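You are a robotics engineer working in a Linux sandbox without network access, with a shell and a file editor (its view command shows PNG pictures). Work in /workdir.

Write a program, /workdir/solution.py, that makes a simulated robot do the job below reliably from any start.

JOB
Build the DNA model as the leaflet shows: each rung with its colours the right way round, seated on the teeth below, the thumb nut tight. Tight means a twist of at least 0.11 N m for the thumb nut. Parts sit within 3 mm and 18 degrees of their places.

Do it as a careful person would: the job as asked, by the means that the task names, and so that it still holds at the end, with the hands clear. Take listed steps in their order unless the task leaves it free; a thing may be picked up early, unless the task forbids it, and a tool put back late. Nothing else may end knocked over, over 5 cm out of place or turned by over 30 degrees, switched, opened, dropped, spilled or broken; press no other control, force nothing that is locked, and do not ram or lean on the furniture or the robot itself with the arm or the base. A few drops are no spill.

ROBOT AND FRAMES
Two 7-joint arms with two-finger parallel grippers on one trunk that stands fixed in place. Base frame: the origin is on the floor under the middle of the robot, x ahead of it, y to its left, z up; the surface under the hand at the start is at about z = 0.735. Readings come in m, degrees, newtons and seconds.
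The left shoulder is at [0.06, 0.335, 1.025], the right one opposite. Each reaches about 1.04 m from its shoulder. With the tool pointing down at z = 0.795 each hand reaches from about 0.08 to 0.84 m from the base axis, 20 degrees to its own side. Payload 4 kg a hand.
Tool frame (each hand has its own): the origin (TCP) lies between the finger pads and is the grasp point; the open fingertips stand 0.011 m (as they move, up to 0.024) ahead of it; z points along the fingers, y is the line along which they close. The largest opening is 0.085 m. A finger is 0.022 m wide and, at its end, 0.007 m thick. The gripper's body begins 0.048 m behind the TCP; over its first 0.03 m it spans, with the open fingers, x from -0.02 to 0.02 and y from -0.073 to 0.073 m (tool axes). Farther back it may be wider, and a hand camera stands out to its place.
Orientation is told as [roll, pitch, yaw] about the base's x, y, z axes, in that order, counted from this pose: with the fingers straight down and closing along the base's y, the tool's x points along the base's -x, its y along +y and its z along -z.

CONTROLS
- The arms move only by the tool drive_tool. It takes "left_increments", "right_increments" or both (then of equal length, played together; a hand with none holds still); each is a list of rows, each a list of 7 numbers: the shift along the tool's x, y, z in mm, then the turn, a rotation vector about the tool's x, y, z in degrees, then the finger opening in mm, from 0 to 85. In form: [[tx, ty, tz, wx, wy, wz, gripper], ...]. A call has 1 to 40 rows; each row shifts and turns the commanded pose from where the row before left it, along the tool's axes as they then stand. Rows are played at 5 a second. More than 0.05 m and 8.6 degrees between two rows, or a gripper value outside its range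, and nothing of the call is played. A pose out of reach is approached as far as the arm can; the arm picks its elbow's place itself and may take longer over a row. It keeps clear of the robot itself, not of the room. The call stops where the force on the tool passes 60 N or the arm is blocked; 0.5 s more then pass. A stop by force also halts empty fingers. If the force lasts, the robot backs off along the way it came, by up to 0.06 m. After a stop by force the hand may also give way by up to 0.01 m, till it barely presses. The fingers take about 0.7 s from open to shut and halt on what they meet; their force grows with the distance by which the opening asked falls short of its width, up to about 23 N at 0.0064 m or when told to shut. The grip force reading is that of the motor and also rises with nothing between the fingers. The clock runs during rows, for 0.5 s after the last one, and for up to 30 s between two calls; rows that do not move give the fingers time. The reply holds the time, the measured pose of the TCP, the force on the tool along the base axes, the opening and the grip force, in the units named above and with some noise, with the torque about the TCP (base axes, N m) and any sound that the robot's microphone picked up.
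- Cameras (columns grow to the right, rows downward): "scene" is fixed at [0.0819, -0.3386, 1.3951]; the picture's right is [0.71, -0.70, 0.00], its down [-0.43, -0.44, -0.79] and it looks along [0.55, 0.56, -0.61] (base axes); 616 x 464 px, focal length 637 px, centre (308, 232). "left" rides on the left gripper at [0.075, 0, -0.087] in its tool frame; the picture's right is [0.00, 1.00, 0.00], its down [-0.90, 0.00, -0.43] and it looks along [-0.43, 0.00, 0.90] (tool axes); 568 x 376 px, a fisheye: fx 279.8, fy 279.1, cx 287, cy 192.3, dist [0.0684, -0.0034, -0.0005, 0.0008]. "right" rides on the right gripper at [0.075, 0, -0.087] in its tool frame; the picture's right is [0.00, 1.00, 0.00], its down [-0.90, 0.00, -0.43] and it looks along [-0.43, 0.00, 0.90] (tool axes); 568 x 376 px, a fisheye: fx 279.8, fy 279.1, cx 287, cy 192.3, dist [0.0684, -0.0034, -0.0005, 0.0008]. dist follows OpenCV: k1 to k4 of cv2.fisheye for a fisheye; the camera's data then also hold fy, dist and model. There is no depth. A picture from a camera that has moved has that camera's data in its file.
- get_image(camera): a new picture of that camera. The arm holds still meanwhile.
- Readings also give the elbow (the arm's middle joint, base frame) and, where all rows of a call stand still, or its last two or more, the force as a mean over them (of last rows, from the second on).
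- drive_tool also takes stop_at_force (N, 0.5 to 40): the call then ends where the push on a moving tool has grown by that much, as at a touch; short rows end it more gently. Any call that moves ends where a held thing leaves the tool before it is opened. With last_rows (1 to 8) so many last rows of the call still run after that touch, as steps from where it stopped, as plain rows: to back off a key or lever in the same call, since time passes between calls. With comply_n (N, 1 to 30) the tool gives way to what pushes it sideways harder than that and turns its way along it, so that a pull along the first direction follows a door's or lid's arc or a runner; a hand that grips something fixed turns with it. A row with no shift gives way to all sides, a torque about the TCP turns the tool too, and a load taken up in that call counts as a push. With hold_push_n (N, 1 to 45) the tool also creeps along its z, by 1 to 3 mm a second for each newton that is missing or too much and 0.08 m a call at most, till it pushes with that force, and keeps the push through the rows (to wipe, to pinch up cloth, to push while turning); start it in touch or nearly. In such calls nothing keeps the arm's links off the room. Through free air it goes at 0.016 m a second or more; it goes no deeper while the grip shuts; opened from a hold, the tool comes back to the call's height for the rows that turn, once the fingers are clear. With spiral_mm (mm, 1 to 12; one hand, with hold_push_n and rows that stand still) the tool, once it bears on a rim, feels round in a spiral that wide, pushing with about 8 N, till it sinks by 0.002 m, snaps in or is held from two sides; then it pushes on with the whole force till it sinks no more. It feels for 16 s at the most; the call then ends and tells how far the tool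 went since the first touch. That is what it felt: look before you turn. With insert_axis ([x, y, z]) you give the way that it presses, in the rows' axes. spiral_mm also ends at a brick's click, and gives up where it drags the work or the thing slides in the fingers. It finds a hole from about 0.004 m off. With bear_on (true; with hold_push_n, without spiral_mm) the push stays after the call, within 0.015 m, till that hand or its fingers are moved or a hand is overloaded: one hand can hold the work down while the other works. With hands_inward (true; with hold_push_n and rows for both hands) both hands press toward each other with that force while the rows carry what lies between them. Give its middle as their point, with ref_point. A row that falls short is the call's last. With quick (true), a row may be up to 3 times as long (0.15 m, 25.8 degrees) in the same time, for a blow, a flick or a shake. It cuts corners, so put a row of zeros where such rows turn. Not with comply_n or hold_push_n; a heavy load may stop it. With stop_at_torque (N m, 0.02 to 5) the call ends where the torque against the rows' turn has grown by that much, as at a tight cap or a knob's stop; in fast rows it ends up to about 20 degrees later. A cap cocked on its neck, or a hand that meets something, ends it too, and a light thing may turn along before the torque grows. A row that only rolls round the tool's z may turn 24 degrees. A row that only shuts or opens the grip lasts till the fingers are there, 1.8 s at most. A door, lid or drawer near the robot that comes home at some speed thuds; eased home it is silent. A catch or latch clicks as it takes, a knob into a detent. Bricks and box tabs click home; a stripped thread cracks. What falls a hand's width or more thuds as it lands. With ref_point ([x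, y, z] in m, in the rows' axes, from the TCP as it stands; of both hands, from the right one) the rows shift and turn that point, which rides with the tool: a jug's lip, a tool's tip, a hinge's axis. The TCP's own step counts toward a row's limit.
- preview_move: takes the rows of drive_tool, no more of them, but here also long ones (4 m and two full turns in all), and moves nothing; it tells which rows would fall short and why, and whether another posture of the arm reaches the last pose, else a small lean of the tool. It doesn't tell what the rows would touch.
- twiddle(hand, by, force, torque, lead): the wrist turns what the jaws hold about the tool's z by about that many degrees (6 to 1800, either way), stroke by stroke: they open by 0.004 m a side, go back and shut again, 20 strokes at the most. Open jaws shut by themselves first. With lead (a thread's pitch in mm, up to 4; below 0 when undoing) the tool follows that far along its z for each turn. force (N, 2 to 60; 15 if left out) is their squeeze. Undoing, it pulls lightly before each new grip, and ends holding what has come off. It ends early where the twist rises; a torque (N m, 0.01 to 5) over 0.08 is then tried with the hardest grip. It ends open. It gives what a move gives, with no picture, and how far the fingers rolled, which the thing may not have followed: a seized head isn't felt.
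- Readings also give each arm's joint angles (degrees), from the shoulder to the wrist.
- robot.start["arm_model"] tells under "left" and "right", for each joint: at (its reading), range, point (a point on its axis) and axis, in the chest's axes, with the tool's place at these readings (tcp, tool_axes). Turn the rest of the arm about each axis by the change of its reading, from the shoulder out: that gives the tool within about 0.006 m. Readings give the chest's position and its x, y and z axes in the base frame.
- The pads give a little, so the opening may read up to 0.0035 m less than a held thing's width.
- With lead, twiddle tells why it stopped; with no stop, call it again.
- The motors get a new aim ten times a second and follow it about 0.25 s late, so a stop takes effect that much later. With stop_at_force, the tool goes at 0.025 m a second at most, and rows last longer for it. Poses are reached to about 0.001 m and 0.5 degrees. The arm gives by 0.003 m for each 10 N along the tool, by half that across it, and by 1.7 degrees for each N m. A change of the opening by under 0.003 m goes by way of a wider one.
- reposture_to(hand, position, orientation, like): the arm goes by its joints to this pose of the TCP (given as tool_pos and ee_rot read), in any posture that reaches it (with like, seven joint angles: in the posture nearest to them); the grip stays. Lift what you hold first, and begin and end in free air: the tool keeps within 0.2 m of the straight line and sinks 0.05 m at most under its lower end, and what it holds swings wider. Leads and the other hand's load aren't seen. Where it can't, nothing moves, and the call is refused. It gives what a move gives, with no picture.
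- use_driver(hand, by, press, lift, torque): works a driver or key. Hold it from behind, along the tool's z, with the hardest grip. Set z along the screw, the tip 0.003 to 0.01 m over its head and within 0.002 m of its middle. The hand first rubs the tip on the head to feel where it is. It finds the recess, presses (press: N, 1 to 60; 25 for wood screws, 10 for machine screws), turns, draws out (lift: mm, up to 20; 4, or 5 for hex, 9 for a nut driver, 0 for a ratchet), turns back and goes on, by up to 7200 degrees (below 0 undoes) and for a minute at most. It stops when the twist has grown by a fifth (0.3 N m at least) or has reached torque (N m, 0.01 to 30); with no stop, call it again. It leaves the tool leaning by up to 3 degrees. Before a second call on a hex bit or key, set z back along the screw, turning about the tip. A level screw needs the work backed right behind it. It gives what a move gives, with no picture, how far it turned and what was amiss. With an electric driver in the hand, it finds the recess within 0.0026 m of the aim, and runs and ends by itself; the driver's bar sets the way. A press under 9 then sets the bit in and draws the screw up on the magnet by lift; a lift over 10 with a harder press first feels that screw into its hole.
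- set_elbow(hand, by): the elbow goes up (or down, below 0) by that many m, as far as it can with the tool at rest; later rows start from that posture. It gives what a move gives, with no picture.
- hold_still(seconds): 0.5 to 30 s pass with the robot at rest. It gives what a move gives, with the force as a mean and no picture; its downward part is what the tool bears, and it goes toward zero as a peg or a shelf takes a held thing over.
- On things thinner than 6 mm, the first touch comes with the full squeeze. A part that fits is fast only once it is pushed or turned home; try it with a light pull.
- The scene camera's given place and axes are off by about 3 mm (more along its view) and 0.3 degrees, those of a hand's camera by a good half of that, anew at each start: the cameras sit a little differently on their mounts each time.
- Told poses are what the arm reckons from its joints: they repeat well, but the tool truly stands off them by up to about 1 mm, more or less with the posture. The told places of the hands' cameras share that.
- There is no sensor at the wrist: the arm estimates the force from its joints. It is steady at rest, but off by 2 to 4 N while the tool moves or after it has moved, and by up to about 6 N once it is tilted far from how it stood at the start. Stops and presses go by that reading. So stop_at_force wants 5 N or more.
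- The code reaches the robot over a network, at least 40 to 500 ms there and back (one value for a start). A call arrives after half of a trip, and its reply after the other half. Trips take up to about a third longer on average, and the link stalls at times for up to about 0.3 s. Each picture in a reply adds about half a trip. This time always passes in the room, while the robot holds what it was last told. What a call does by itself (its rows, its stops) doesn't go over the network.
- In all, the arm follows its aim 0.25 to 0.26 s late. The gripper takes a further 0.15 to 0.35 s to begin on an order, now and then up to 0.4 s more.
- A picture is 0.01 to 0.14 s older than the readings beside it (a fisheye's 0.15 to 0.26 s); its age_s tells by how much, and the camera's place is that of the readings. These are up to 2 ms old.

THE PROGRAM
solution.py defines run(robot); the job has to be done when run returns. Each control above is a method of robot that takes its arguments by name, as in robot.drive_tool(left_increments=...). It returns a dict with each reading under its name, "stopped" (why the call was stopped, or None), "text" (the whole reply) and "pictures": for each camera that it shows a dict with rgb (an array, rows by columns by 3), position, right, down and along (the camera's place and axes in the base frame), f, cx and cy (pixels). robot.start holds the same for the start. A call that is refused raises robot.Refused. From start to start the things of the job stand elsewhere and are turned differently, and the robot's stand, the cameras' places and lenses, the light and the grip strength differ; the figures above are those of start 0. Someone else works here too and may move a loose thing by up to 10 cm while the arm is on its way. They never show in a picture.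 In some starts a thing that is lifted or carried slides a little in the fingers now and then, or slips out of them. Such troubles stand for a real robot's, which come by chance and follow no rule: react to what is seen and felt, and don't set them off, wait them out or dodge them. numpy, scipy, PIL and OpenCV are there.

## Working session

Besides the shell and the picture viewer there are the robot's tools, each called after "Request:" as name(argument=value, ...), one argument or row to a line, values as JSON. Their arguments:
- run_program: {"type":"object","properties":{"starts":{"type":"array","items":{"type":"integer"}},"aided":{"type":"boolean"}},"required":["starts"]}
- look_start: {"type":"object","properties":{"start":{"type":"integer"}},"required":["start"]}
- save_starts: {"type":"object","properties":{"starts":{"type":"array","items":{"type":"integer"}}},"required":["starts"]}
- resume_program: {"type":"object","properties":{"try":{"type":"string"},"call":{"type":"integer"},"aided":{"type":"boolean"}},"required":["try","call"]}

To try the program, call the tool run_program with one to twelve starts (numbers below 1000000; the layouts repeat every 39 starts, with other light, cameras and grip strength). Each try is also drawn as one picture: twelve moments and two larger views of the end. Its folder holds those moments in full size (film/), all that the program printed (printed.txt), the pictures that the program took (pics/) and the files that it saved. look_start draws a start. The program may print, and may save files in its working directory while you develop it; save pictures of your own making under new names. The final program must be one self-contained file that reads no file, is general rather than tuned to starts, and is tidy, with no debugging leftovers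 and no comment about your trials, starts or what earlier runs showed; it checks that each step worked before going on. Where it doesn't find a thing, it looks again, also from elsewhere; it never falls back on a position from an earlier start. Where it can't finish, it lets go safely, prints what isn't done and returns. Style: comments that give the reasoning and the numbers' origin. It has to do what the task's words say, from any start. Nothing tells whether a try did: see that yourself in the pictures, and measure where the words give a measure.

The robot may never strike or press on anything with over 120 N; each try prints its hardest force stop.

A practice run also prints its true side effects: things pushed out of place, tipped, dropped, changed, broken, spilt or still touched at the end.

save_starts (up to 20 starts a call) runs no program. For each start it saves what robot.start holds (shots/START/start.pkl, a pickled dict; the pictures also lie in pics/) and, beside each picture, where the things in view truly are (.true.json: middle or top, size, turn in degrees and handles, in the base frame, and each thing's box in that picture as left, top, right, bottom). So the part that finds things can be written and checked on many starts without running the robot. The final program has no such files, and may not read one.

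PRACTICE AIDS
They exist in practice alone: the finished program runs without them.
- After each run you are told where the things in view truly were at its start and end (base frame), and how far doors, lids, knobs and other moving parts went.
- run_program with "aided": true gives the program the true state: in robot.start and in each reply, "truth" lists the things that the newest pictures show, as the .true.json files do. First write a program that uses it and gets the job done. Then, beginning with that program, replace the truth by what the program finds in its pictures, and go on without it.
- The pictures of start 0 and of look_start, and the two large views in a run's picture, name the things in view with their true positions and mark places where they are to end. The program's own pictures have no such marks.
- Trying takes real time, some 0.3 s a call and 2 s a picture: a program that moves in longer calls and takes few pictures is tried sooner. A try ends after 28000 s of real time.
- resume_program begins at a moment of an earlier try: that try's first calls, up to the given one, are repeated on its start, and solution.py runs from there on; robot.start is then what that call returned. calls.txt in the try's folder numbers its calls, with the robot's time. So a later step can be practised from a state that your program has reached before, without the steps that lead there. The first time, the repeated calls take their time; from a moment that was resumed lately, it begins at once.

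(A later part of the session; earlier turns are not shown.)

```bash
cd /workdir && cat src/g_job.py
```

```text
# ---------------------------------------------------------------- the job

ROD_TOP = TABLE + ROD_H
# The bore takes the rod from 1.3 mm off. The aim is least sure along the bar, so that is tried first.
POKES = 0.0017 * np.array([(0, 0, 0), (1, 0, 0), (-1, 0, 0), (0, 0.9, 0), (0, -0.9, 0), (2, 0, 0), (-2, 0, 0)])


# Stations (x, distance from the table's middle line, lean) from which every spot is seen at least
# twice, and the heights at which rungs are sought: on table and boards, then also on the clothes.
SURVEYS = ((((0.4, 0.1, 0), (0.34, 0.36, 0), (0.58, 0.27, 10)), (0.753,)),
           (((0.3, 0.15, 0), (0.52, 0.05, 15), (0.56, 0.45, 20)), (0.753, 0.778)))


class Job:
    """Works in rounds. Each begins with a fresh look at the table, so nothing rests on where things once were."""

    def __init__(self, robot):
        self.hands = [Hand(robot, "left"), Hand(robot, "right")]
        self.hub_model = HubModel()
        self.built = 0
        self.scene = None
        self.stand_moved = False
        self.tried = []
        self.load = None
        self.on_rod = False

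    # ------------------------------------------------------------ looking

    def survey(self):
        """Each hand looks over its half of the table. If parts are missing, it looks from more places."""
        views = []
        for stations, heights in SURVEYS:
            for hand in self.hands:
                self.clear_for(hand)
                for i, (x, y, lean) in enumerate(stations):
                    pose = pointing_down([x, 0.12 + y * hand.side, 1.03], 180, lean)
                    (hand.go if i else hand.travel)(pose, rest=2)
                    views.append(hand.look())
            scene = Scene(views, self.built, heights)
            log("survey", COUNT[0], scene.stand and eul(scene.stand), scene.stand and "".join(t.name[0] for t in scene.things))  #dbg
            if scene.stand is not None and len(scene.things) + self.on_rod > NUT_STEP - self.built:
                break
        if scene.stand is None:
            raise Setback("the stand is not to be seen")
        self.scene = scene

    def clear_for(self, hand):
        for other in self.hands:
            if other is not hand:
                other.park()

    def examine(self, way):
        """Looks closely at the thing that the way leads to, and returns it as it really lies."""
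        thing, views = way.thing, way.hand.look_twice(way.path[1])
        for view in views:
            view.hide(placed(model_parts(self.built), self.scene.stand))
        thing, found = self.measure(views, thing)
        if found < 0.5:
            # It has been moved, or the survey misjudged it: search the two pictures for it.
            x, y, _ = way.thing.pose.p
            plan = Plan(views, (x - 0.17, x + 0.17), (y - 0.17, y + 0.17))
            near = find_nut(plan) if thing.name == "nut" else find_rungs(plan, (0.753, 0.778))
            known = [other.pose.p for other in self.scene.things if other is not way.thing] + [self.scene.stand.p]
            for other in near:
                if other.name == thing.name and min(np.linalg.norm((other.pose.p - p)[:2]) for p in known) > 0.015:
                    thing, found = self.measure(views, other)
                    break
        log("examine", COUNT[0], thing.name, eul(thing.pose), thing.roll, round(found, 2), ((thing.pose.p - way.thing.pose.p) * 1000).round(1), true_near(thing.pose.p))  #dbg
        if found < 0.5:
            raise Setback("a part is no longer where it was")
        return self.scene.resting(thing)

    def measure(self, views, thing):
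        if thing.name == "nut":
            return fit_nut(views, thing.pose.p)
        thing = thing._replace(pose=fit(views, thing.parts, thing.pose, (0.004, 0.004, 0.004, 0, 6, 4))[0])
        thing = thing._replace(roll=self.hub_model.roll(views, thing))
        pose, found = fit(views, thing.parts, thing.pose, (0.002, 0.002, 0.002, 0, 3, 2), reaches=(4, 3, 2, 2))
        return thing._replace(pose=pose), found

    def in_hand(self, views):
        """The load as it sits in the tool's frame."""
        thing, grip = self.load.thing, self.load.grip
        pose, found = fit([view.riding() for view in views], thing.parts, grip.inverse(),
                          (0.002, 0.0005, 0.001, 0.5, 4, 4))
        log("in hand", COUNT[0], eul(grip @ pose), round(found, 2), true_near((views[-1].tool @ pose).p))  #dbg
        return pose, found

    # ------------------------------------------------------------ taking and setting down

    def choose(self, things, takers, favoured=None):
        """The best way to one of these things: with the grip for fitting if it can be had, else to move it."""
        def ways(thing, hand, grips):
            obstacles = self.scene.obstacles(but=thing)
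            for grip, drawback in grips:
                way = way_to(hand, thing, grip, obstacles)
                if way.merit > 0:
                    tool = way.path[-1]
                    repeats = sum(np.linalg.norm(tool.p - old.p) < 0.005 and np.abs(tool.R - old.R).max() < 0.1
                                  for old in self.tried)
                    bonus = 0.1 * (favoured is not None and alike(way.path[1], favoured))
                    yield way._replace(merit=way.merit + bonus - 0.3 * repeats - drawback)

        options = [(way.merit, way, True) for thing in things if thing.upright
                   for hand, grip in takers for way in ways(thing, hand, [(grip, 0)])]
        if not any(merit > 0.15 for merit, _, _ in options):
            options += [(way.merit - 0.5, way, False) for thing in things
                        for hand in self.hands for way in ways(thing, hand, moving_grips(thing))]
        if not options:
            raise Setback("no hand can get at the next part")
        return max(options, key=lambda option: option[0])[1:]

    def take(self, things, takers):
        """Picks up one of the things; tells whether the grip is the one for fitting it."""
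        way, direct = self.choose(things, takers)
        for _ in range(3):
            log("way", way.hand.name, "direct" if direct else "FERRY", round(way.merit, 2), eul(way.thing.pose), eul(way.grip))  #dbg
            hand = way.hand
            self.clear_for(hand)
            self.tried.append(way.path[-1])
            hand.opening = opening_for(way.thing)
            hand.travel(*way.path[:2], then=way.path[2:])
            thing = self.examine(way)
            self.tried.pop()
            self.scene.things = [thing if other is way.thing else other for other in self.scene.things]
            seen_from = way.path[1]
            way, direct = self.choose([thing], takers, favoured=seen_from)
            if way.hand is hand and alike(way.path[1], seen_from):
                break
        else:
            raise Setback("the part looks different from every side")
        self.tried.append(way.path[-1])
        self.close_on(way)
        return direct

    def close_on(self, way):
        hand, (entry, hover, above, tool) = way.hand, way.path
        hand.way_out = [above, hover, entry]
        hand.go(hover, above, pace=0.02)
        hand.go(tool.shifted(0.006 * UP), pace=0.005, stop_at_force=14)
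        hand.go(tool, pace=0.003)
        hand.set_fingers(0)
        log("closed", hand.width, hand.read("grip_force"), eul(tool.inverse() @ hand.pose), hand.read("force"))  #dbg
        if not hand.holding:
            raise Setback("the fingers closed on nothing")
        self.load = way

    def lift(self):
        hand = self.load.hand
        hand.go(hand.way_out[0], pace=0.006)
        hand.leave()
        if not hand.holding:
            raise Setback("the part slipped out")

    def set_down(self, takers):
        """Sets the load on free table, the right way up as far as one turn of the hand can do that."""
        _, hand, thing, grip, _ = self.load
        self.scene.things = [other for other in self.scene.things if other is not thing]
        if thing.name != "nut" and not thing.upright:
            view = hand.look_from(hand.pose)
            roll = self.hub_model.roll([view.riding()], thing._replace(pose=self.in_hand([view])[0]))
            log("roll in hand", roll, "was", thing.roll)  #dbg
            # The squeeze can turn a bar onto its nearest flat, but no farther.
            if abs(wrap(roll - thing.roll)) < 45:
                thing = thing._replace(roll=roll)
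        # Where the table has no room, it goes back to where it came from.
        entry, hover, above, tool = way_to_free_table(self.scene, hand, thing, grip, takers).path or self.load.path
        log("set down", eul(tool @ grip.inverse()), eul(tool))  #dbg
        hand.travel(entry, hover, above, then=[tool])
        hand.go(tool.shifted(0.008 * UP), pace=0.006)
        hand.move(tool, pace=0.002, stop_at_force=8)
        log("down", eul(tool.inverse() @ hand.pose), hand.read("force"))  #dbg
        self.load = None
        hand.set_fingers(hand.width + 0.014)
        hand.go(hand.pose @ Pose(-0.025 * UP), pace=0.006)

    # ------------------------------------------------------------ at the rod

    def sight(self):
        """Over the rod: where the load has to go, and how it sits in the hand."""
        _, hand, thing, grip, _ = self.load
        over = (goal_for(self.scene.stand, self.built) @ grip).at_height(SAFE_Z - 0.02)
        views = hand.look_twice(over, apart=0.08)
        held, found = self.in_hand(views)
        slid = grip @ held
        if not hand.holding or found < 0.4 or np.linalg.norm(slid.p) > 0.004 or slid.tilt > 8:
            raise Setback("the part has slid in the fingers")
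        for view in views:
            view.hide(placed(thing.parts, view.tool @ held))
        return goal_for(self.find_rod(views), self.built), held

    def find_rod(self, views):
        """The stand's pose, with its place taken from the top of the rod, where it matters."""
        parts = model_parts(self.built)
        stand, found = fit(views, parts, self.scene.stand, (0.004, 0.004, 0.001, 0.3, 0.3, 3))
        top = [part for part in parts if part.corners[:, 2].max() > ROD_H - 0.04]
        rod, clear = fit(views, top, stand, (0.001, 0.001, 0.001, 0, 0, 0), reaches=(3, 2, 2))
        log("rod", COUNT[0], eul(stand), round(found, 2), (rod.apply(ROD_H * UP) * 1000).round(1), round(clear, 2))  #dbg
        if found < 0.4:
            raise Setback("the stand is no longer where it was")
        turned = abs(wrap(stand.heading - self.scene.stand.heading)) > 6
        self.scene.stand = level(rod.apply(ROD_H * UP) - ROD_H * UP, (stand if turned else self.scene.stand).heading)
        return self.scene.stand

    def come_down_to(self, hand, tool):
        """The arm sticks by up to 0.7 mm when it reverses, so the aim is trimmed in steps that all go down."""
        for height in (0.007, 0.003, 0):
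            hand.go(tool.shifted(height * UP), pace=0.01)

    def find_hole(self):
        """Brings the load's bore over the rod's end and 4 to 6 mm down it; returns the tool's pose at the seat."""
        _, hand, thing, grip, _ = self.load
        seated = goal_for(self.scene.stand, self.built) @ grip
        hand.travel(seated.at_height(SAFE_Z), then=[seated])
        under, depth = (NUT_H / 2, 0.007) if thing.name == "nut" else (HUB_UNDER, 0.008)
        for _ in range(2):
            goal, held = self.sight()
            for poke in POKES:
                seated = goal.shifted(level((0, 0, 0), hand.pose.heading).apply(poke)) @ held.inverse()
                self.come_down_to(hand, seated.shifted((self.scene.stand.p[2] + ROD_H + under + 0.002 - goal.p[2]) * UP))
                start = hand.pose
                # Landing on the rod's end instead, the arm gives 3 mm for each 10 N and presses with under 20 N.
                self.on_rod = True
                hand.move(start.shifted(-depth * UP), pace=0.002, rest=1)
                log("poke", poke * 1000, ((hand.pose.p - start.p) * 1000).round(1), hand.read("force"))  #dbg
                if not hand.holding:
                    raise Setback("the part slipped out")
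                if start.p[2] - hand.pose.p[2] > depth - 0.0025:
                    return seated
                hand.go(hand.pose.shifted(0.014 * UP), pace=0.01)
                self.on_rod = False
        raise Setback("the part does not go on the rod")

    def lower(self, hand, seated):
        """Slides the held rung down the rod, trimming the line as it goes, and lets go on the seat."""
        catches = 0
        while hand.pose.p[2] > seated.p[2] + 0.01:
            # The hub can catch where the rod's metal stud ends. It is then lifted and led down a little to one side.
            aside = turn(UP, 135 * catches) @ X * 0.0008 * bool(catches)
            pose = seated.shifted(aside).at_height(max(seated.p[2] + 0.007, hand.pose.p[2] - 0.06))
            if not hand.move(pose, pace=0.005, stop_at_force=12) or hand.pose.p[2] > pose.p[2] + 0.003:
                catches += 1
                log("catch", eul(hand.pose), hand.read("force"))  #dbg
                if catches > 8 or not hand.holding:
                    raise Setback("the rung does not slide down the rod")
                hand.move(hand.pose.shifted(0.004 * UP))
        hand.go(seated.shifted(-0.0005 * UP), pace=0.002, rest=1)
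        log("seated", ((hand.pose.p - seated.p) * 1000).round(1), hand.read("force"))  #dbg
        self.load = None
        hand.set_fingers(0.04)
        above = seated.shifted(0.025 * UP)
        hover = above.shifted(-0.04 * seated.R[:, 2])
        hand.way_out = [above, hover, hover.at_height(max(SAFE_Z, hover.p[2]))]
        hand.go(above, hover, pace=0.015)

    def check_seat(self, takers, hand=None):
        """Looks at the newest rung. If it rides on the teeth or is turned, takes it again and reseats it."""
        for _ in range(4):
            goal = Thing(name_for(self.built), goal_for(self.scene.stand, self.built))
            if hand is None:
                hand, grip = takers[0]
                self.clear_for(hand)
                hand.opening = 0.04
                hand.travel(*way_at_rod(hand, goal, grip).path[:2])
            views = hand.look_twice(hand.pose)
            rung = self.top_rung(views, goal)
            if rung is None:
                self.on_rod = False
                raise Setback("the rung is not on the rod")
            off = goal_for(self.scene.stand, self.built).inverse() @ rung.pose
            log("check", COUNT[0], eul(off), true_near(rung.pose.p))  #dbg
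            # A rung that rides on the teeth stands 3.6 mm high.
            if off.p[2] < 0.0014 and abs(off.heading) < 9:
                self.built += 1
                self.on_rod = False
                return
            hand = self.reseat(rung, goal)
        raise Setback("the rung does not seat")

    def top_rung(self, views, goal):
        """The rung over the finished ones, at whatever heading it has; None if there is none."""
        below = placed(model_parts(self.built), self.scene.stand, colour=None)
        parts = [part._replace(layer=self.built) for part in goal.parts]
        fits = []
        for angle in (0, *range(15, 360, 15)):
            fits.append(fit(views, parts, goal.pose @ level((0, 0, 0), angle), (0.002, 0.002, 0.003, 0.5, 1, 8), below))
            if fits[0][1] > 0.7:
                break
        pose, found = max(fits, key=lambda pair: pair[1])
        log("top", round(found, 2), len(fits))  #dbg
        if found < 0.5 or pose.p[2] < goal.pose.p[2] - PITCH / 2:
            return None
        for view in views:
            view.hide(placed(parts, pose))
        self.find_rod(views)
        return goal._replace(pose=pose)

    def reseat(self, rung, goal):
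        """Lifts the newest rung off the teeth, turns it towards its heading as far as a hand can, and lowers it."""
        swing = wrap(goal.pose.heading - rung.pose.heading)
        for share in (1, 0.5, 0.25):
            end = level(goal.pose.p, rung.pose.heading + share * swing)
            sweep = [rung.pose] + between(rung.pose, end, 1, 15)
            ease, hand, grip = max(((hand.ease([pose @ grip for pose in sweep]), hand, grip)
                                    for hand in self.hands for grip in RUNG_GRIPS), key=lambda option: option[0])
            if ease > 0:
                break
        way = way_at_rod(hand, rung, grip)
        self.clear_for(hand)
        hand.opening = 0.04
        hand.travel(*way.path[:2], then=way.path[2:])
        self.close_on(way)
        hand.go(*[pose.at_height(goal.pose.p[2] + 0.009) @ grip for pose in sweep], pace=0.005)
        self.lower(hand, end @ grip)
        return hand

    def move_stand(self):
        """Carries the stand by the top of its rod, 5 mm above the table, to where the arms reach all round it."""
        self.stand_moved = True
        stand, place = self.scene.stand, better_place(self.scene, self.hands)
        log("move stand", eul(stand), eul(place), stand_ease(self.hands, stand, self.built), stand_ease(self.hands, place, self.built))  #dbg
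        if place is stand:
            return
        grips = [grip_at(0, side, LEAN, 0.018) for side in range(0, 360, 15)]
        top = Thing("rod", level(stand.apply(ROD_H * UP)))
        _, hand, grip = max(((hand.ease(way_at_rod(hand, top, grip).path), hand, grip)
                             for hand in self.hands for grip in grips), key=lambda option: option[0])
        self.clear_for(hand)
        hand.opening = 0.04
        path = way_at_rod(hand, top, grip).path
        hand.travel(*path[:2], then=path[2:])
        stand = self.find_rod(hand.look_twice(path[1]))
        way = way_at_rod(hand, top._replace(pose=level(stand.apply(ROD_H * UP))), grip)
        self.close_on(way)
        self.load = None
        start = hand.pose
        end = start.shifted((place.p - stand.p) * (1, 1, 0))
        hand.go(start.shifted(0.005 * UP), end.shifted(0.005 * UP), end, pace=0.004, rest=2)
        hand.set_fingers(0.04)
        hand.way_out = [end.shifted(0.06 * UP)]

    # ------------------------------------------------------------ the nut

    def start_nut(self):
        """Sets the held nut on the stud, which it slips over by 4.5 mm, and gives it its first quarter turn."""
        hand, nut = self.load.hand, self.load.thing
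        # The nut is round, so the hand may come from whichever side leaves joint 7 room to turn.
        self.load = self.load._replace(grip=turning_grip(hand, self.scene.stand))
        self.find_hole()
        self.load = None
        hand.roll(90)
        hand.set_fingers(opening_for(nut))
        hand.go(hand.pose.shifted(0.03 * UP), pace=0.01)
        hand.roll(-90)

    def hold_base(self, hand):
        """Presses on the base's rim with shut fingers; the light stand would else turn with the nut."""
        entry, out, over, tool = way_to_base(self.scene, hand)
        hand.opening = 0
        hand.travel(entry, out, then=[tool])
        hand.way_out = [over, out, entry]
        hand.go(over, pace=0.01, stop_at_force=12)
        # The arm's give turns 5 mm of travel into about 10 N.
        hand.go(tool.shifted(-0.005 * UP), pace=0.002, rest=2)
        log("hold base", eul(tool), ((hand.pose.p - tool.p) * 1000).round(1), hand.read("force"))  #dbg
        if hand.pose.p[2] < tool.p[2] - 0.003:
            raise Setback("the holding hand missed the stand's base")

    def nut_on_rod(self, hand):
        """Looks at the nut on the stud; returns it, and how far it still is from the teeth."""
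        goal = goal_for(self.scene.stand, NUT_STEP)
        views = hand.look_twice(way_at_rod(hand, Thing("nut", goal), turning_grip(hand, self.scene.stand)).path[1])
        pose, found = fit(views, NUT_PARTS, goal.shifted(0.004 * UP), (0.002, 0.002, 0.005, 1, 1, 0))
        if found < 0.5:
            self.on_rod = False
            raise Setback("the nut is not on the rod")
        for view in views:
            view.hide(placed(NUT_PARTS, pose))
        gap = pose.p[2] - goal_for(self.find_rod(views), NUT_STEP).p[2]
        log("nut", COUNT[0], eul(pose), round(found, 2), "gap", round(gap * 1000, 1), [(t["name"][:5], t["centre"], t["yaw"]) for t in TRUTH[0] or [] if t["centre"][2] > 0.92 or "stand" in t["name"]])  #dbg
        return Thing("nut", level(pose.p)), gap

    def tighten(self):
        """Runs the nut down while the other hand holds the base, until it is seen down and felt tight."""
        self.survey()
        hand = self.takers()[0][0]
        helper, = (other for other in self.hands if other is not hand)
        self.clear_for(helper)
        self.hold_base(helper)
        grip = turning_grip(hand, self.scene.stand)
        hand.opening = 0.047
        hand.travel(*way_at_rod(hand, Thing("nut", goal_for(self.scene.stand, NUT_STEP)), grip).path[:2])
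        nut, gap = self.nut_on_rod(hand)
        joint7 = hand.read("joint angles")[6]
        for _ in range(3):
            _, hover, above, tool = way_at_rod(hand, nut, grip).path
            hand.go(hover, above)
            self.come_down_to(hand, tool)
            # The stud is M8, with 1.25 mm a turn. The wrist misjudges a twist by up
            # to 0.1 N m, so 0.25 is asked for to be sure of the 0.11 that counts as tight.
            hand.reply = hand.robot.twiddle(hand=hand.name, by=1800, lead=1.25, torque=0.25)
            NOW[0] = hand.reply["time"]; log("twiddle", hand.reply["stopped"], hand.reply["fingers rolled"], eul(hand.pose), hand.reply[helper.name + "_force"])  #dbg
            resisted = any(words in str(hand.reply["stopped"]) for words in ("torque asked for", "too hard"))
            hand.set_fingers(0.047)
            hand.go(hand.pose.shifted(0.03 * UP), pace=0.01)
            hand.roll(hand.side * (joint7 - hand.read("joint angles")[6]))
            nut, gap = self.nut_on_rod(hand)
            if resisted and gap < 0.002:
                self.built += 1
                return
        raise Setback("the nut does not run down tight")

    # ------------------------------------------------------------ rounds

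    def takers(self):
        """The hands and grips that can fit the next part with ease, or else the one that comes nearest."""
        options = sorted(fitters(self.hands, self.scene.stand, self.built), key=lambda option: -option[0])
        return [(hand, grip) for ease, hand, grip in options if ease >= min(0.15, options[0][0])]

    def advance(self):
        """One round: fits the next part, or does one thing that has to come before that."""
        if self.on_rod:
            return self.tighten() if self.built == NUT_STEP else self.check_seat(self.takers())
        self.survey()
        if not self.stand_moved and stand_ease(self.hands, self.scene.stand, self.built) < 0.03:
            return self.move_stand()
        takers = self.takers()
        things = [thing for thing in self.scene.things if thing.name == name_for(self.built)]
        if not things:
            raise Setback("the next part is not to be seen")
        direct = self.take(things, takers)
        self.lift()
        if not direct:
            self.set_down(takers)
        elif self.built == NUT_STEP:
            self.start_nut()
        else:
            hand = self.load.hand
            self.lower(hand, self.find_hole())
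            self.check_seat(takers, hand)

    def make_safe(self):
        """Sets down what is held, and brings both hands up empty. On the rod, a part is safe as it is."""
        if self.load and self.load.hand.holding and not self.on_rod:
            with suppress(Setback):
                self.load.hand.leave()
                self.set_down(self.takers())
        self.load = None
        for hand in self.hands:
            if hand.holding:
                hand.set_fingers(0.047)
            with suppress(Setback):
                hand.leave()

    def build(self):
        """Gives each step ten rounds; returns what stood in the way if it had to give up."""
        for hand in self.hands:
            hand.calibrate()
        rounds, trouble = 0, "the part could not be brought into a good grip"
        while self.built <= NUT_STEP and rounds < 10:
            built = self.built
            log("=== step", built, "round", rounds, "cpu", round(time.process_time()))  #dbg
            try:
                self.advance()
            except Setback as setback:
                trouble = str(setback)
                log("SETBACK", trouble)  #dbg
                self.make_safe()
            rounds += 1
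            if self.built > built:
                rounds, self.tried = 0, []
        return trouble

    def finish(self):
        """The higher hand goes first, so that one which holds the base lets go last."""
        for hand in sorted(self.hands, key=lambda hand: -hand.pose.p[2]):
            with suppress(Setback):
                hand.park()


def run(robot):
    job = Job(robot)
    trouble = job.build()
    job.finish()
    if job.built <= NUT_STEP:
        print(f"Not done: {job.built} of {NUT_STEP} rungs are on and the nut is not tight, because {trouble}.")
```

```bash
cd /workdir && cat src/dbg.py dev.py ed.py mk.py mkres.py truth.py; ls runs/016_start2 | head; ls runs/016_start2/* | head -40
```

```text
import pickle, time
np.set_printoptions(precision=4, suppress=True, linewidth=200)
NOW = [0.0]
def log(*a):
    with open('log.txt', 'a') as f: print('%6.1f' % NOW[0], *[round(float(x), 4) if isinstance(x, (float, np.floating)) else x for x in a], file=f)
COUNT = [0]
def keep(view, hand):
    COUNT[0] += 1
    with open('views.pkl', 'ab') as f:
        pickle.dump(dict(n=COUNT[0], t=NOW[0], lens={k: v for k, v in view.lens.items() if k != 'rgb'}, sum=int(np.asarray(view.lens['rgb']).sum()), opening=hand.width, err=hand.mount_error, wood=hand.wood, hand=hand.name, reading=hand.read('tool_pos'), truth=TRUTH[0]), f)
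TRUTH = [None]
def eul(P): return np.r_[P.p * 1000, Rotation.from_matrix(P.R).as_euler('xyz', degrees=True)].round(1).tolist()
def true_near(p):
    if not TRUTH[0]: return ''
    t = min(TRUTH[0], key=lambda t: np.linalg.norm(np.array(t['centre']) - p))
    return 'TRUE %s d=%s yaw %s tilt %s' % (t['name'][:9], ((p - t['centre']) * 1000).round(1).tolist(), t.get('yaw'), t.get('tilt'))
def swivel_log(h):
    t = h.pose; w = t.p - h.links[2] * t.R[:, 2]; a = unit(w - h.shoulder); up = unit(UP - a * a[2]); e = h.read('elbow') - h.shoulder
    s = np.degrees(np.arctan2(-h.side * np.cross(a, up) @ e, up @ e))
    if s < -10 or s > 70: log('swivel', h.name, round(s), h.read('elbow'), h.read('joint angles'))
import glob,sys,time
exec(''.join(open(f).read() for f in sorted(glob.glob('/workdir/src/[a-z]_*.py'))))
import vis, ds, truth
from vis import sheet
from PIL import Image
np.set_printoptions(precision=4,suppress=True,linewidth=200)
def tool_of(st,h): return Pose(st[h+'_tool_pos'],Rotation.from_euler('xyz',st[h+'_ee_rot'],degrees=True).as_matrix()@np.diag([-1.,1,-1]))
def mkviews(run):
    err={}
    L=ds.looks(run); wood={}; out=[]
    for d in L:
        h=d['hand']
        if h not in wood: wood[h]=np.median(d['rgb'][100:220,150:420].reshape(-1,3),0)
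        if h not in err: err[h]=mount_error(d,0.085,wood[h])
        v=View(d,d['state'][h+'_gripper_width'],err[h],wood[h]); v.tag=d['tag']; v.truth=d['truth']; v.hand=h; v.state=d['state']
        out.append(v)
    return out
def show(v,parts,f=3,pad=12,box_=None,mask=False):
    im=(255*np.clip(v.rgb*np.array([1.12,1,0.79])*0.7,0,1)**0.8).astype(np.uint8)
    if mask: im[v.clear==0,0]//=2; im[v.clear==0,2]+=60
    pts=[v.project(p) for c,p,n in outline(parts,v.eye,v.pixel)]
    P=np.vstack(pts) if pts else np.zeros((0,2))
    if box_ is None:
        Q=np.clip(P,0,[567,375]) if len(P) else np.array([[0,0],[60,60]]); a=np.maximum(Q.min(0)-pad,0).astype(int); b=np.minimum(Q.max(0)+pad,[568,376]).astype(int)
    else: a,b=np.array(box_[:2]),np.array(box_[2:])
    im=cv2.resize(im[a[1]:b[1],a[0]:b[0]],None,fx=f,fy=f,interpolation=cv2.INTER_CUBIC)
    for q in P: 
        x,y=np.round((q-a+0.5)*f-0.5).astype(int)
        cv2.rectangle(im,(int(x),int(y)),(int(x)+(f>2),int(y)+(f>2)),(255,0,255),-1)
    return im
def tpose(t): return level(t['centre'],t['yaw'])
def tcol(t): return 'red' if 'red' in t['name'] else 'yellow'
def fitdims(model,D,cases,free,iters=4,reach=3):
    """cases: (views,pose). model(D in mm)."""
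    D=np.array(D,float); n=len(D)
    for it in range(iters):
        H=np.eye(n)/3.**2; g=np.zeros(n); Q=[]
        for ci,(V,P) in enumerate(cases):
            P,q=fit(V,model(D),P,free); cases[ci]=(V,P); Q.append(round(q,2)); obs=[]
            for i,v in enumerate(V):
                pp=model(D)
                for k in range(len(pp)):
                    for c,pt,nn in outline(placed([p._replace(colour=p.colour if m==k else None) for m,p in enumerate(pp)],P),v.eye,v.pixel):
                        o,cl=find_edges(v,c,pt,nn,reach); ok=cl>0.2
                        if ok.sum(): obs.append((i,k,unit(pt+nn*(o*v.pixel*np.linalg.norm(pt-v.eye,axis=1))[:,None]-v.eye)[ok]))
            def res(x):
                pp=model(D+x[:n]); Pn=P@Pose(x[n:n+3]/1000,Rotation.from_rotvec(x[n+3:n+6],degrees=True).as_matrix()); dv=x[n+6:].reshape(-1,3)
                return np.concatenate([(r@Pn.R@silhouette(pp[k],Pn.inverse().apply(V[i].eye+dv[i]/1000))[2].T).max(1)/V[i].pixel for i,k,r in obs])
            m=n+6+3*len(V); r0=res(np.zeros(m)); J=np.array([(res(np.eye(m)[i]*0.02)-r0)/0.02 for i in range(m)]).T; W=1/(1+(r0/0.8)**2)
            h=J.T@(J*W[:,None]); b=J.T@(W*r0); h[n:,n:]+=np.diag(1/np.r_[np.array(free[:3])*1000+1e-3,np.array(free[3:])+1e-3,np.full(3*len(V),0.6)]**2)
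            K=h[:n,n:]@np.linalg.inv(h[n:,n:]); H+=h[:n,:n]-K@h[n:,:n]; g+=b[:n]-K@b[n:]
        D-=np.linalg.solve(H,g); print(D.round(2),Q)
    return D
import pickle,json
def loadviews(run):
    """views of a run, by number (1-based)"""
    M=[]
    with open(f'/workdir/runs/{run}/views.pkl','rb') as f:
        while True:
            try: M.append(pickle.load(f))
            except EOFError: break
    F=[f for f in sorted(glob.glob(f'/workdir/runs/{run}/pics/*.png'),key=lambda f:int(f.split('/')[-1].split('_')[0])) if not f.split('/')[-1].startswith('000')]
    F=F[len(F)-len(M):]
    def get(n):
        m=M[n-1]; rgb=np.array(Image.open(F[n-1]).convert('RGB')); assert rgb.sum()==m['sum'],(rgb.sum(),m['sum'])
        v=View(dict(m['lens'],rgb=rgb),m['opening'],m['err'],m['wood']); v.truth=m['truth']; v.hand=m['hand']; v.t=m['t']; v.raw=rgb; v.width=m['opening']
        return v
    get.n=len(M); get.M=M
    return get
def crop(v,p,w=60,h=60,f=4):
    u=np.round(v.project(np.array(p))).astype(int); im=np.pad(v.raw,((200,200),(200,200),(0,0)))
    return cv2.resize(im[u[1]+200-h:u[1]+200+h,u[0]+200-w:u[0]+200+w],None,fx=f,fy=f,interpolation=cv2.INTER_CUBIC)
def sub(p,*pairs):
    p='/workdir/src/'+p; s=open(p).read()
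    for a,b in zip(pairs[::2],pairs[1::2]):
        assert a in s,(p,a)
        s=s.replace(a,b)
    open(p,'w').write(s)
def cut(p,start,end,new):
    p='/workdir/src/'+p; s=open(p).read(); i=s.index(start); j=s.index(end,i) if end else len(s)
    open(p,'w').write(s[:i]+new+s[j:])
import glob,sys,re
src=''.join(open(f).read() for f in sorted(glob.glob('/workdir/src/[a-z]_*.py')))
if 'final' in sys.argv:
    src=''.join(l for l in src.splitlines(True) if '#dbg' not in l)
else:
    src+=open('/workdir/src/dbg.py').read()
    for a in sys.argv[1:]: src+='\n'+open(a).read()
open('/workdir/solution.py','w').write(src)
compile(src,'s','exec'); print(len(src.splitlines()),'lines')
import sys,subprocess,truth,numpy as np
s=truth.start(int(sys.argv[1])%39)
def plain(x): return {k:plain(v) for k,v in x.items()} if isinstance(x,dict) else np.asarray(x).tolist()
open('/tmp/arm.py','w').write('ARM=%r\nBUILT=%s\n'%({'arm_model':plain(s['arm_model'])},sys.argv[2]))
subprocess.run(['python','mk.py','/tmp/arm.py',sys.argv[3] if len(sys.argv)>3 else 'src/xres.py'])
import json,pickle,numpy as np
def things(s):
    T={}
    for c in ['scene','left','right']:
        for t in json.load(open(f'shots/{s}/pics/000_{c}.true.json'))['things']:
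            T[(t['name'],tuple(t['centre']))]=t
    return list(T.values())
def start(s): return pickle.load(open(f'shots/{s}/start.pkl','rb'))
calls.txt
film
film.png
log.txt
pics
printed.txt
solution.py
views.pkl
runs/016_start2/calls.txt
runs/016_start2/film.png
runs/016_start2/log.txt
runs/016_start2/printed.txt
runs/016_start2/solution.py
runs/016_start2/views.pkl

runs/016_start2/film:
00_0s.png
01_65s.png
02_102s.png
03_174s.png
04_304s.png
05_468s.png
06_651s.png
07_904s.png
08_1123s.png
09_1387s.png
10_1624s.png
11_1952s.png

runs/016_start2/pics:
000_left.json
000_left.png
000_right.json
000_right.png
000_scene.json
000_scene.png
005_left.json
005_left.png
014_right.json
014_right.png
022_left.json
022_left.png
025_left.json
025_left.png
027_left.json
027_left.png
035_right.json
035_right.png
```

```bash
cd /workdir && for s in 2 26; do echo "#### $s"; grep -nE "SETBACK|stopped|FERRY|roll in|set down|down |short" runs/016_start$s/log.txt | cut -c1-220 | head -70; done
```

```text
#### 2
10: 106.2 roll in hand 80 was 90
11: 106.2 set down [280.0, 350.0, 763.9, -57.0, 0.0, -120.0] [288.3, 331.0, 774.8, -117.7, 18.7, 91.4]
12: 119.7 down [-0.3, 0.1, 0.4, -0.0, 0.2, 0.1] [0.3 1.6 5.7]
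19: 202.3 roll in hand -90 was 90
20: 202.3 set down [280.0, 200.0, 763.9, -57.0, 0.0, -120.0] [311.8, 221.7, 774.8, -117.7, 18.7, 91.4]
21: 215.4 down [-0.3, 0.7, 0.1, 0.0, 0.3, 0.1] [0.2 2.6 2.4]
30: 316.7 stopped left stopped in row 6 (left hand): the force on the tool changed by as much as was asked; the commanded pose now lies on the row's line, as far along as the tool got [562.8, 149.3, 955.7, 179.5, 37.0, 1
44: 426.5 stopped left stopped in row 6 (left hand): the force on the tool changed by as much as was asked; the commanded pose now lies on the row's line, as far along as the tool got [563.2, 142.6, 957.4, 180.0, 35.5, -
91: 825.2 way right FERRY 0.8 [277.9, 204.2, 745.6, -0.0, 2.9, -109.3] [-23.5, 0.0, 18.0, 180.0, 0.0, 0.0]
95: 856.9 roll in hand 90 was 90
96: 856.9 set down [360.0, 100.0, 761.5, -57.0, 0.0, -120.0] [384.8, 112.8, 771.3, 123.0, 0.0, -120.0]
97: 862.2 stopped right stopped in row 12 (right hand): the held thing left the tool; the commanded pose is now the measured one [378.9, -151.7, 1030.9, 179.8, -0.2, -160.7] [-1.   0.4  0.1]
98: 862.2 SETBACK the right arm was stopped: stopped in row 12 (right hand): the held thing left the tool; the commanded pose is now the measured one
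107: 970.0 stopped left stopped in row 6 (left hand): the force on the tool changed by as much as was asked; the commanded pose now lies on the row's line, as far along as the tool got [564.2, 151.0, 956.2, 180.0, 36.2, 
115:1021.0 way left FERRY 0.65 [689.7, 487.4, 746.4, -0.0, 3.1, -30.4] [36.5, -0.0, 20.2, 180.0, 18.0, 180.0]
118:1053.2 set down [320.0, -150.0, 744.5, 0.0, 0.0, -30.0] [351.6, -168.3, 764.7, 180.0, 18.0, 150.0]
119:1062.1 stopped left stopped in row 38 (left hand): the held thing left the tool; the commanded pose is now the measured one [381.5, 390.6, 1029.7, -179.7, 0.0, -108.3] [-0.6 -0.9  2.2]
120:1062.1 SETBACK the left arm was stopped: stopped in row 38 (left hand): the held thing left the tool; the commanded pose is now the measured one
127:1132.8 roll in hand -180 was -180
128:1132.8 set down [320.0, -150.0, 763.9, 57.0, 0.0, 90.0] [336.7, -162.3, 774.8, -117.7, 18.7, 121.4]
129:1148.5 down [-0.5, -0.2, 0.4, -0.1, 0.2, 0.0] [-1.9  0.3  3.2]
135:1224.1 stopped right stopped in row 1 (right hand): the held thing left the tool; the commanded pose is now the measured one [313.1, -159.3, 790.5, 179.9, 33.4, 83.9] [-0.6 -0.8  0. ]
136:1224.1 SETBACK the right arm was stopped on its way up: stopped in row 1 (right hand): the held thing left the tool; the commanded pose is now the measured one
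143:1308.0 roll in hand -180 was -180
144:1308.0 set down [320.0, 200.0, 763.9, 57.0, 0.0, 0.0] [307.7, 183.3, 774.8, -117.7, 18.7, 31.4]
145:1318.1 down [0.7, 0.2, -0.2, -0.1, -0.1, -0.1] [-2.7 -4.7 -0.2]
152:1413.2 roll in hand -180 was -180
153:1413.2 set down [320.0, -150.0, 763.9, 57.0, 0.0, 90.0] [336.7, -162.3, 774.8, -117.7, 18.7, 121.4]
154:1427.9 down [0.3, -0.2, -0.2, 0.2, 0.2, 0.0] [-0.9  0.9  2.4]
161:1508.8 roll in hand 90 was 90
162:1508.8 set down [400.0, 150.0, 761.0, -57.0, 0.0, -120.0] [400.2, 116.4, 772.0, 121.7, 9.7, -135.2]
163:1522.8 down [-0.3, -0.2, -0.6, 0.5, 0.2, 0.1] [-1.6 -3.6 -0.4]
171:1623.7 roll in hand 10 was 90
172:1623.7 set down [320.0, -200.0, 763.9, -57.0, 0.0, 0.0] [307.7, -183.3, 774.8, 117.7, 18.7, -31.4]
173:1636.8 down [-1.2, 0.9, 0.5, 0.1, -0.2, -0.3] [-0.2  1.2  4. ]
181:1715.5 roll in hand 100 was 90
182:1715.5 set down [320.0, 200.0, 763.9, -57.0, 0.0, -90.0] [336.7, 212.3, 774.8, 117.7, 18.7, -121.4]
183:1729.0 down [-0.1, 0.2, 0.2, 0.2, -0.2, 0.1] [ 0.2 -3.   1. ]
191:1832.0 roll in hand -90 was 90
192:1832.0 set down [320.0, -150.0, 761.0, -57.0, 0.0, -30.0] [353.6, -149.8, 772.0, 121.7, 9.7, -45.2]
193:1843.5 down [-0.4, -0.4, 0.2, 0.1, 0.1, -0.2] [ 0.6 -0.5  4.7]
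202:1920.2 roll in hand 90 was 90
203:1920.2 set down [320.0, 200.0, 763.9, -57.0, 0.0, -90.0] [336.7, 212.3, 774.8, 117.7, 18.7, -121.4]
204:1932.2 down [0.1, -0.2, 0.2, 0.0, -0.1, 0.1] [-1.  -2.5 -1.3]
#### 26
41: 388.3 way left FERRY 0.73 [571.2, 301.1, 757.6, 0.0, -1.0, -90.7] [12.3, -0.0, 19.9, 180.0, 36.0, 180.0]
44: 423.0 set down [320.0, 50.0, 744.5, 0.0, 0.0, 30.0] [335.6, 59.0, 764.7, 180.0, 18.0, -150.0]
45: 436.9 down [0.3, -0.1, 0.2, -0.4, -0.2, -0.3] [ 0.3 -2.3 -1.1]
60: 581.8 way left FERRY 0.77 [641.9, 503.8, 748.7, 0.1, -7.0, -139.2] [-18.0, 0.0, 20.2, 180.0, 18.0, 0.0]
64: 623.6 roll in hand 140 was 140
65: 623.6 set down [320.0, 100.0, 761.0, -57.0, 0.0, -30.0] [312.9, 123.7, 772.0, 121.7, 9.7, -45.2]
66: 635.7 down [-0.4, 0.3, -0.7, 0.3, -0.1, 0.2] [-3.   2.1  0.2]
71: 699.1 way right FERRY 0.8 [295.6, 177.6, 744.0, -0.0, -0.3, -37.0] [-23.5, 0.0, 18.0, 180.0, 0.0, 0.0]
75: 740.4 roll in hand -180 was -180
76: 740.4 set down [320.0, -150.0, 761.5, 57.0, 0.0, 30.0] [307.2, -174.8, 771.3, -123.0, 0.0, 30.0]
77: 755.0 down [0.1, -0.1, 0.2, 0.1, -0.3, -0.1] [-1.5 -1.4  2. ]
83: 840.4 stopped left stopped in row 2 (left hand): the held thing left the tool; the commanded pose is now the measured one [297.5, -139.4, 789.4, 179.9, 35.8, 15.9] [-0.3  0.7  2.1]
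84: 840.4 SETBACK the left arm was stopped on its way up: stopped in row 2 (left hand): the held thing left the tool; the commanded pose is now the measured one
91: 918.3 roll in hand -180 was -180
92: 918.3 set down [280.0, 350.0, 763.9, 57.0, 0.0, 60.0] [288.3, 331.0, 774.8, -117.7, 18.7, 91.4]
93: 931.1 down [-0.9, 0.6, -0.2, 0.1, -0.2, 0.1] [-1.3  2.   1.3]
100:1008.5 roll in hand -180 was -180
101:1008.5 set down [280.0, 250.0, 763.9, 57.0, 0.0, 60.0] [288.3, 231.0, 774.8, -117.7, 18.7, 91.4]
102:1023.2 down [-0.1, -0.9, 0.6, -0.2, -0.4, 0.3] [-2.2  1.5  1.5]
108:1087.4 way right FERRY 0.76 [258.8, 258.6, 744.0, 0.0, -0.1, 60.5] [-23.5, 0.0, 18.0, 180.0, 0.0, 0.0]
112:1125.2 roll in hand -180 was -180
113:1125.2 set down [320.0, -150.0, 761.5, 57.0, 0.0, 30.0] [307.2, -174.8, 771.3, -123.0, 0.0, 30.0]
114:1137.5 down [-0.1, -0.0, -0.7, -0.2, -0.0, 0.2] [-1.  -2.2  2.5]
122:1226.2 roll in hand -180 was -180
123:1226.2 set down [280.0, 350.0, 763.9, 57.0, 0.0, 60.0] [288.3, 331.0, 774.8, -117.7, 18.7, 91.4]
124:1240.3 down [-0.7, -0.1, -0.1, -0.4, 0.0, 0.1] [-1.7  1.   0.8]
132:1320.0 roll in hand -180 was -180
133:1320.0 set down [320.0, 200.0, 763.9, 57.0, 0.0, 60.0] [328.3, 181.0, 774.8, -117.7, 18.7, 91.4]
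134:1333.0 down [-0.5, -0.5, -0.2, 0.3, -0.0, 0.4] [-3.4  0.2  1.5]
142:1411.5 roll in hand -10 was -180
143:1411.5 set down [280.0, 300.0, 763.9, 57.0, 0.0, 60.0] [288.3, 281.0, 774.8, -117.7, 18.7, 91.4]
144:1423.7 down [0.2, 0.2, -0.1, -0.0, -0.1, -0.1] [-2.8  1.8  1.1]
152:1500.9 roll in hand -180 was -180
153:1500.9 set down [280.0, 450.0, 763.9, 57.0, 0.0, -30.0] [301.7, 418.2, 774.8, -117.7, 18.7, 1.4]
154:1516.1 down [-0.2, -0.1, -0.1, -0.0, -0.2, 0.1] [-1.4 -0.9 -1.1]
```

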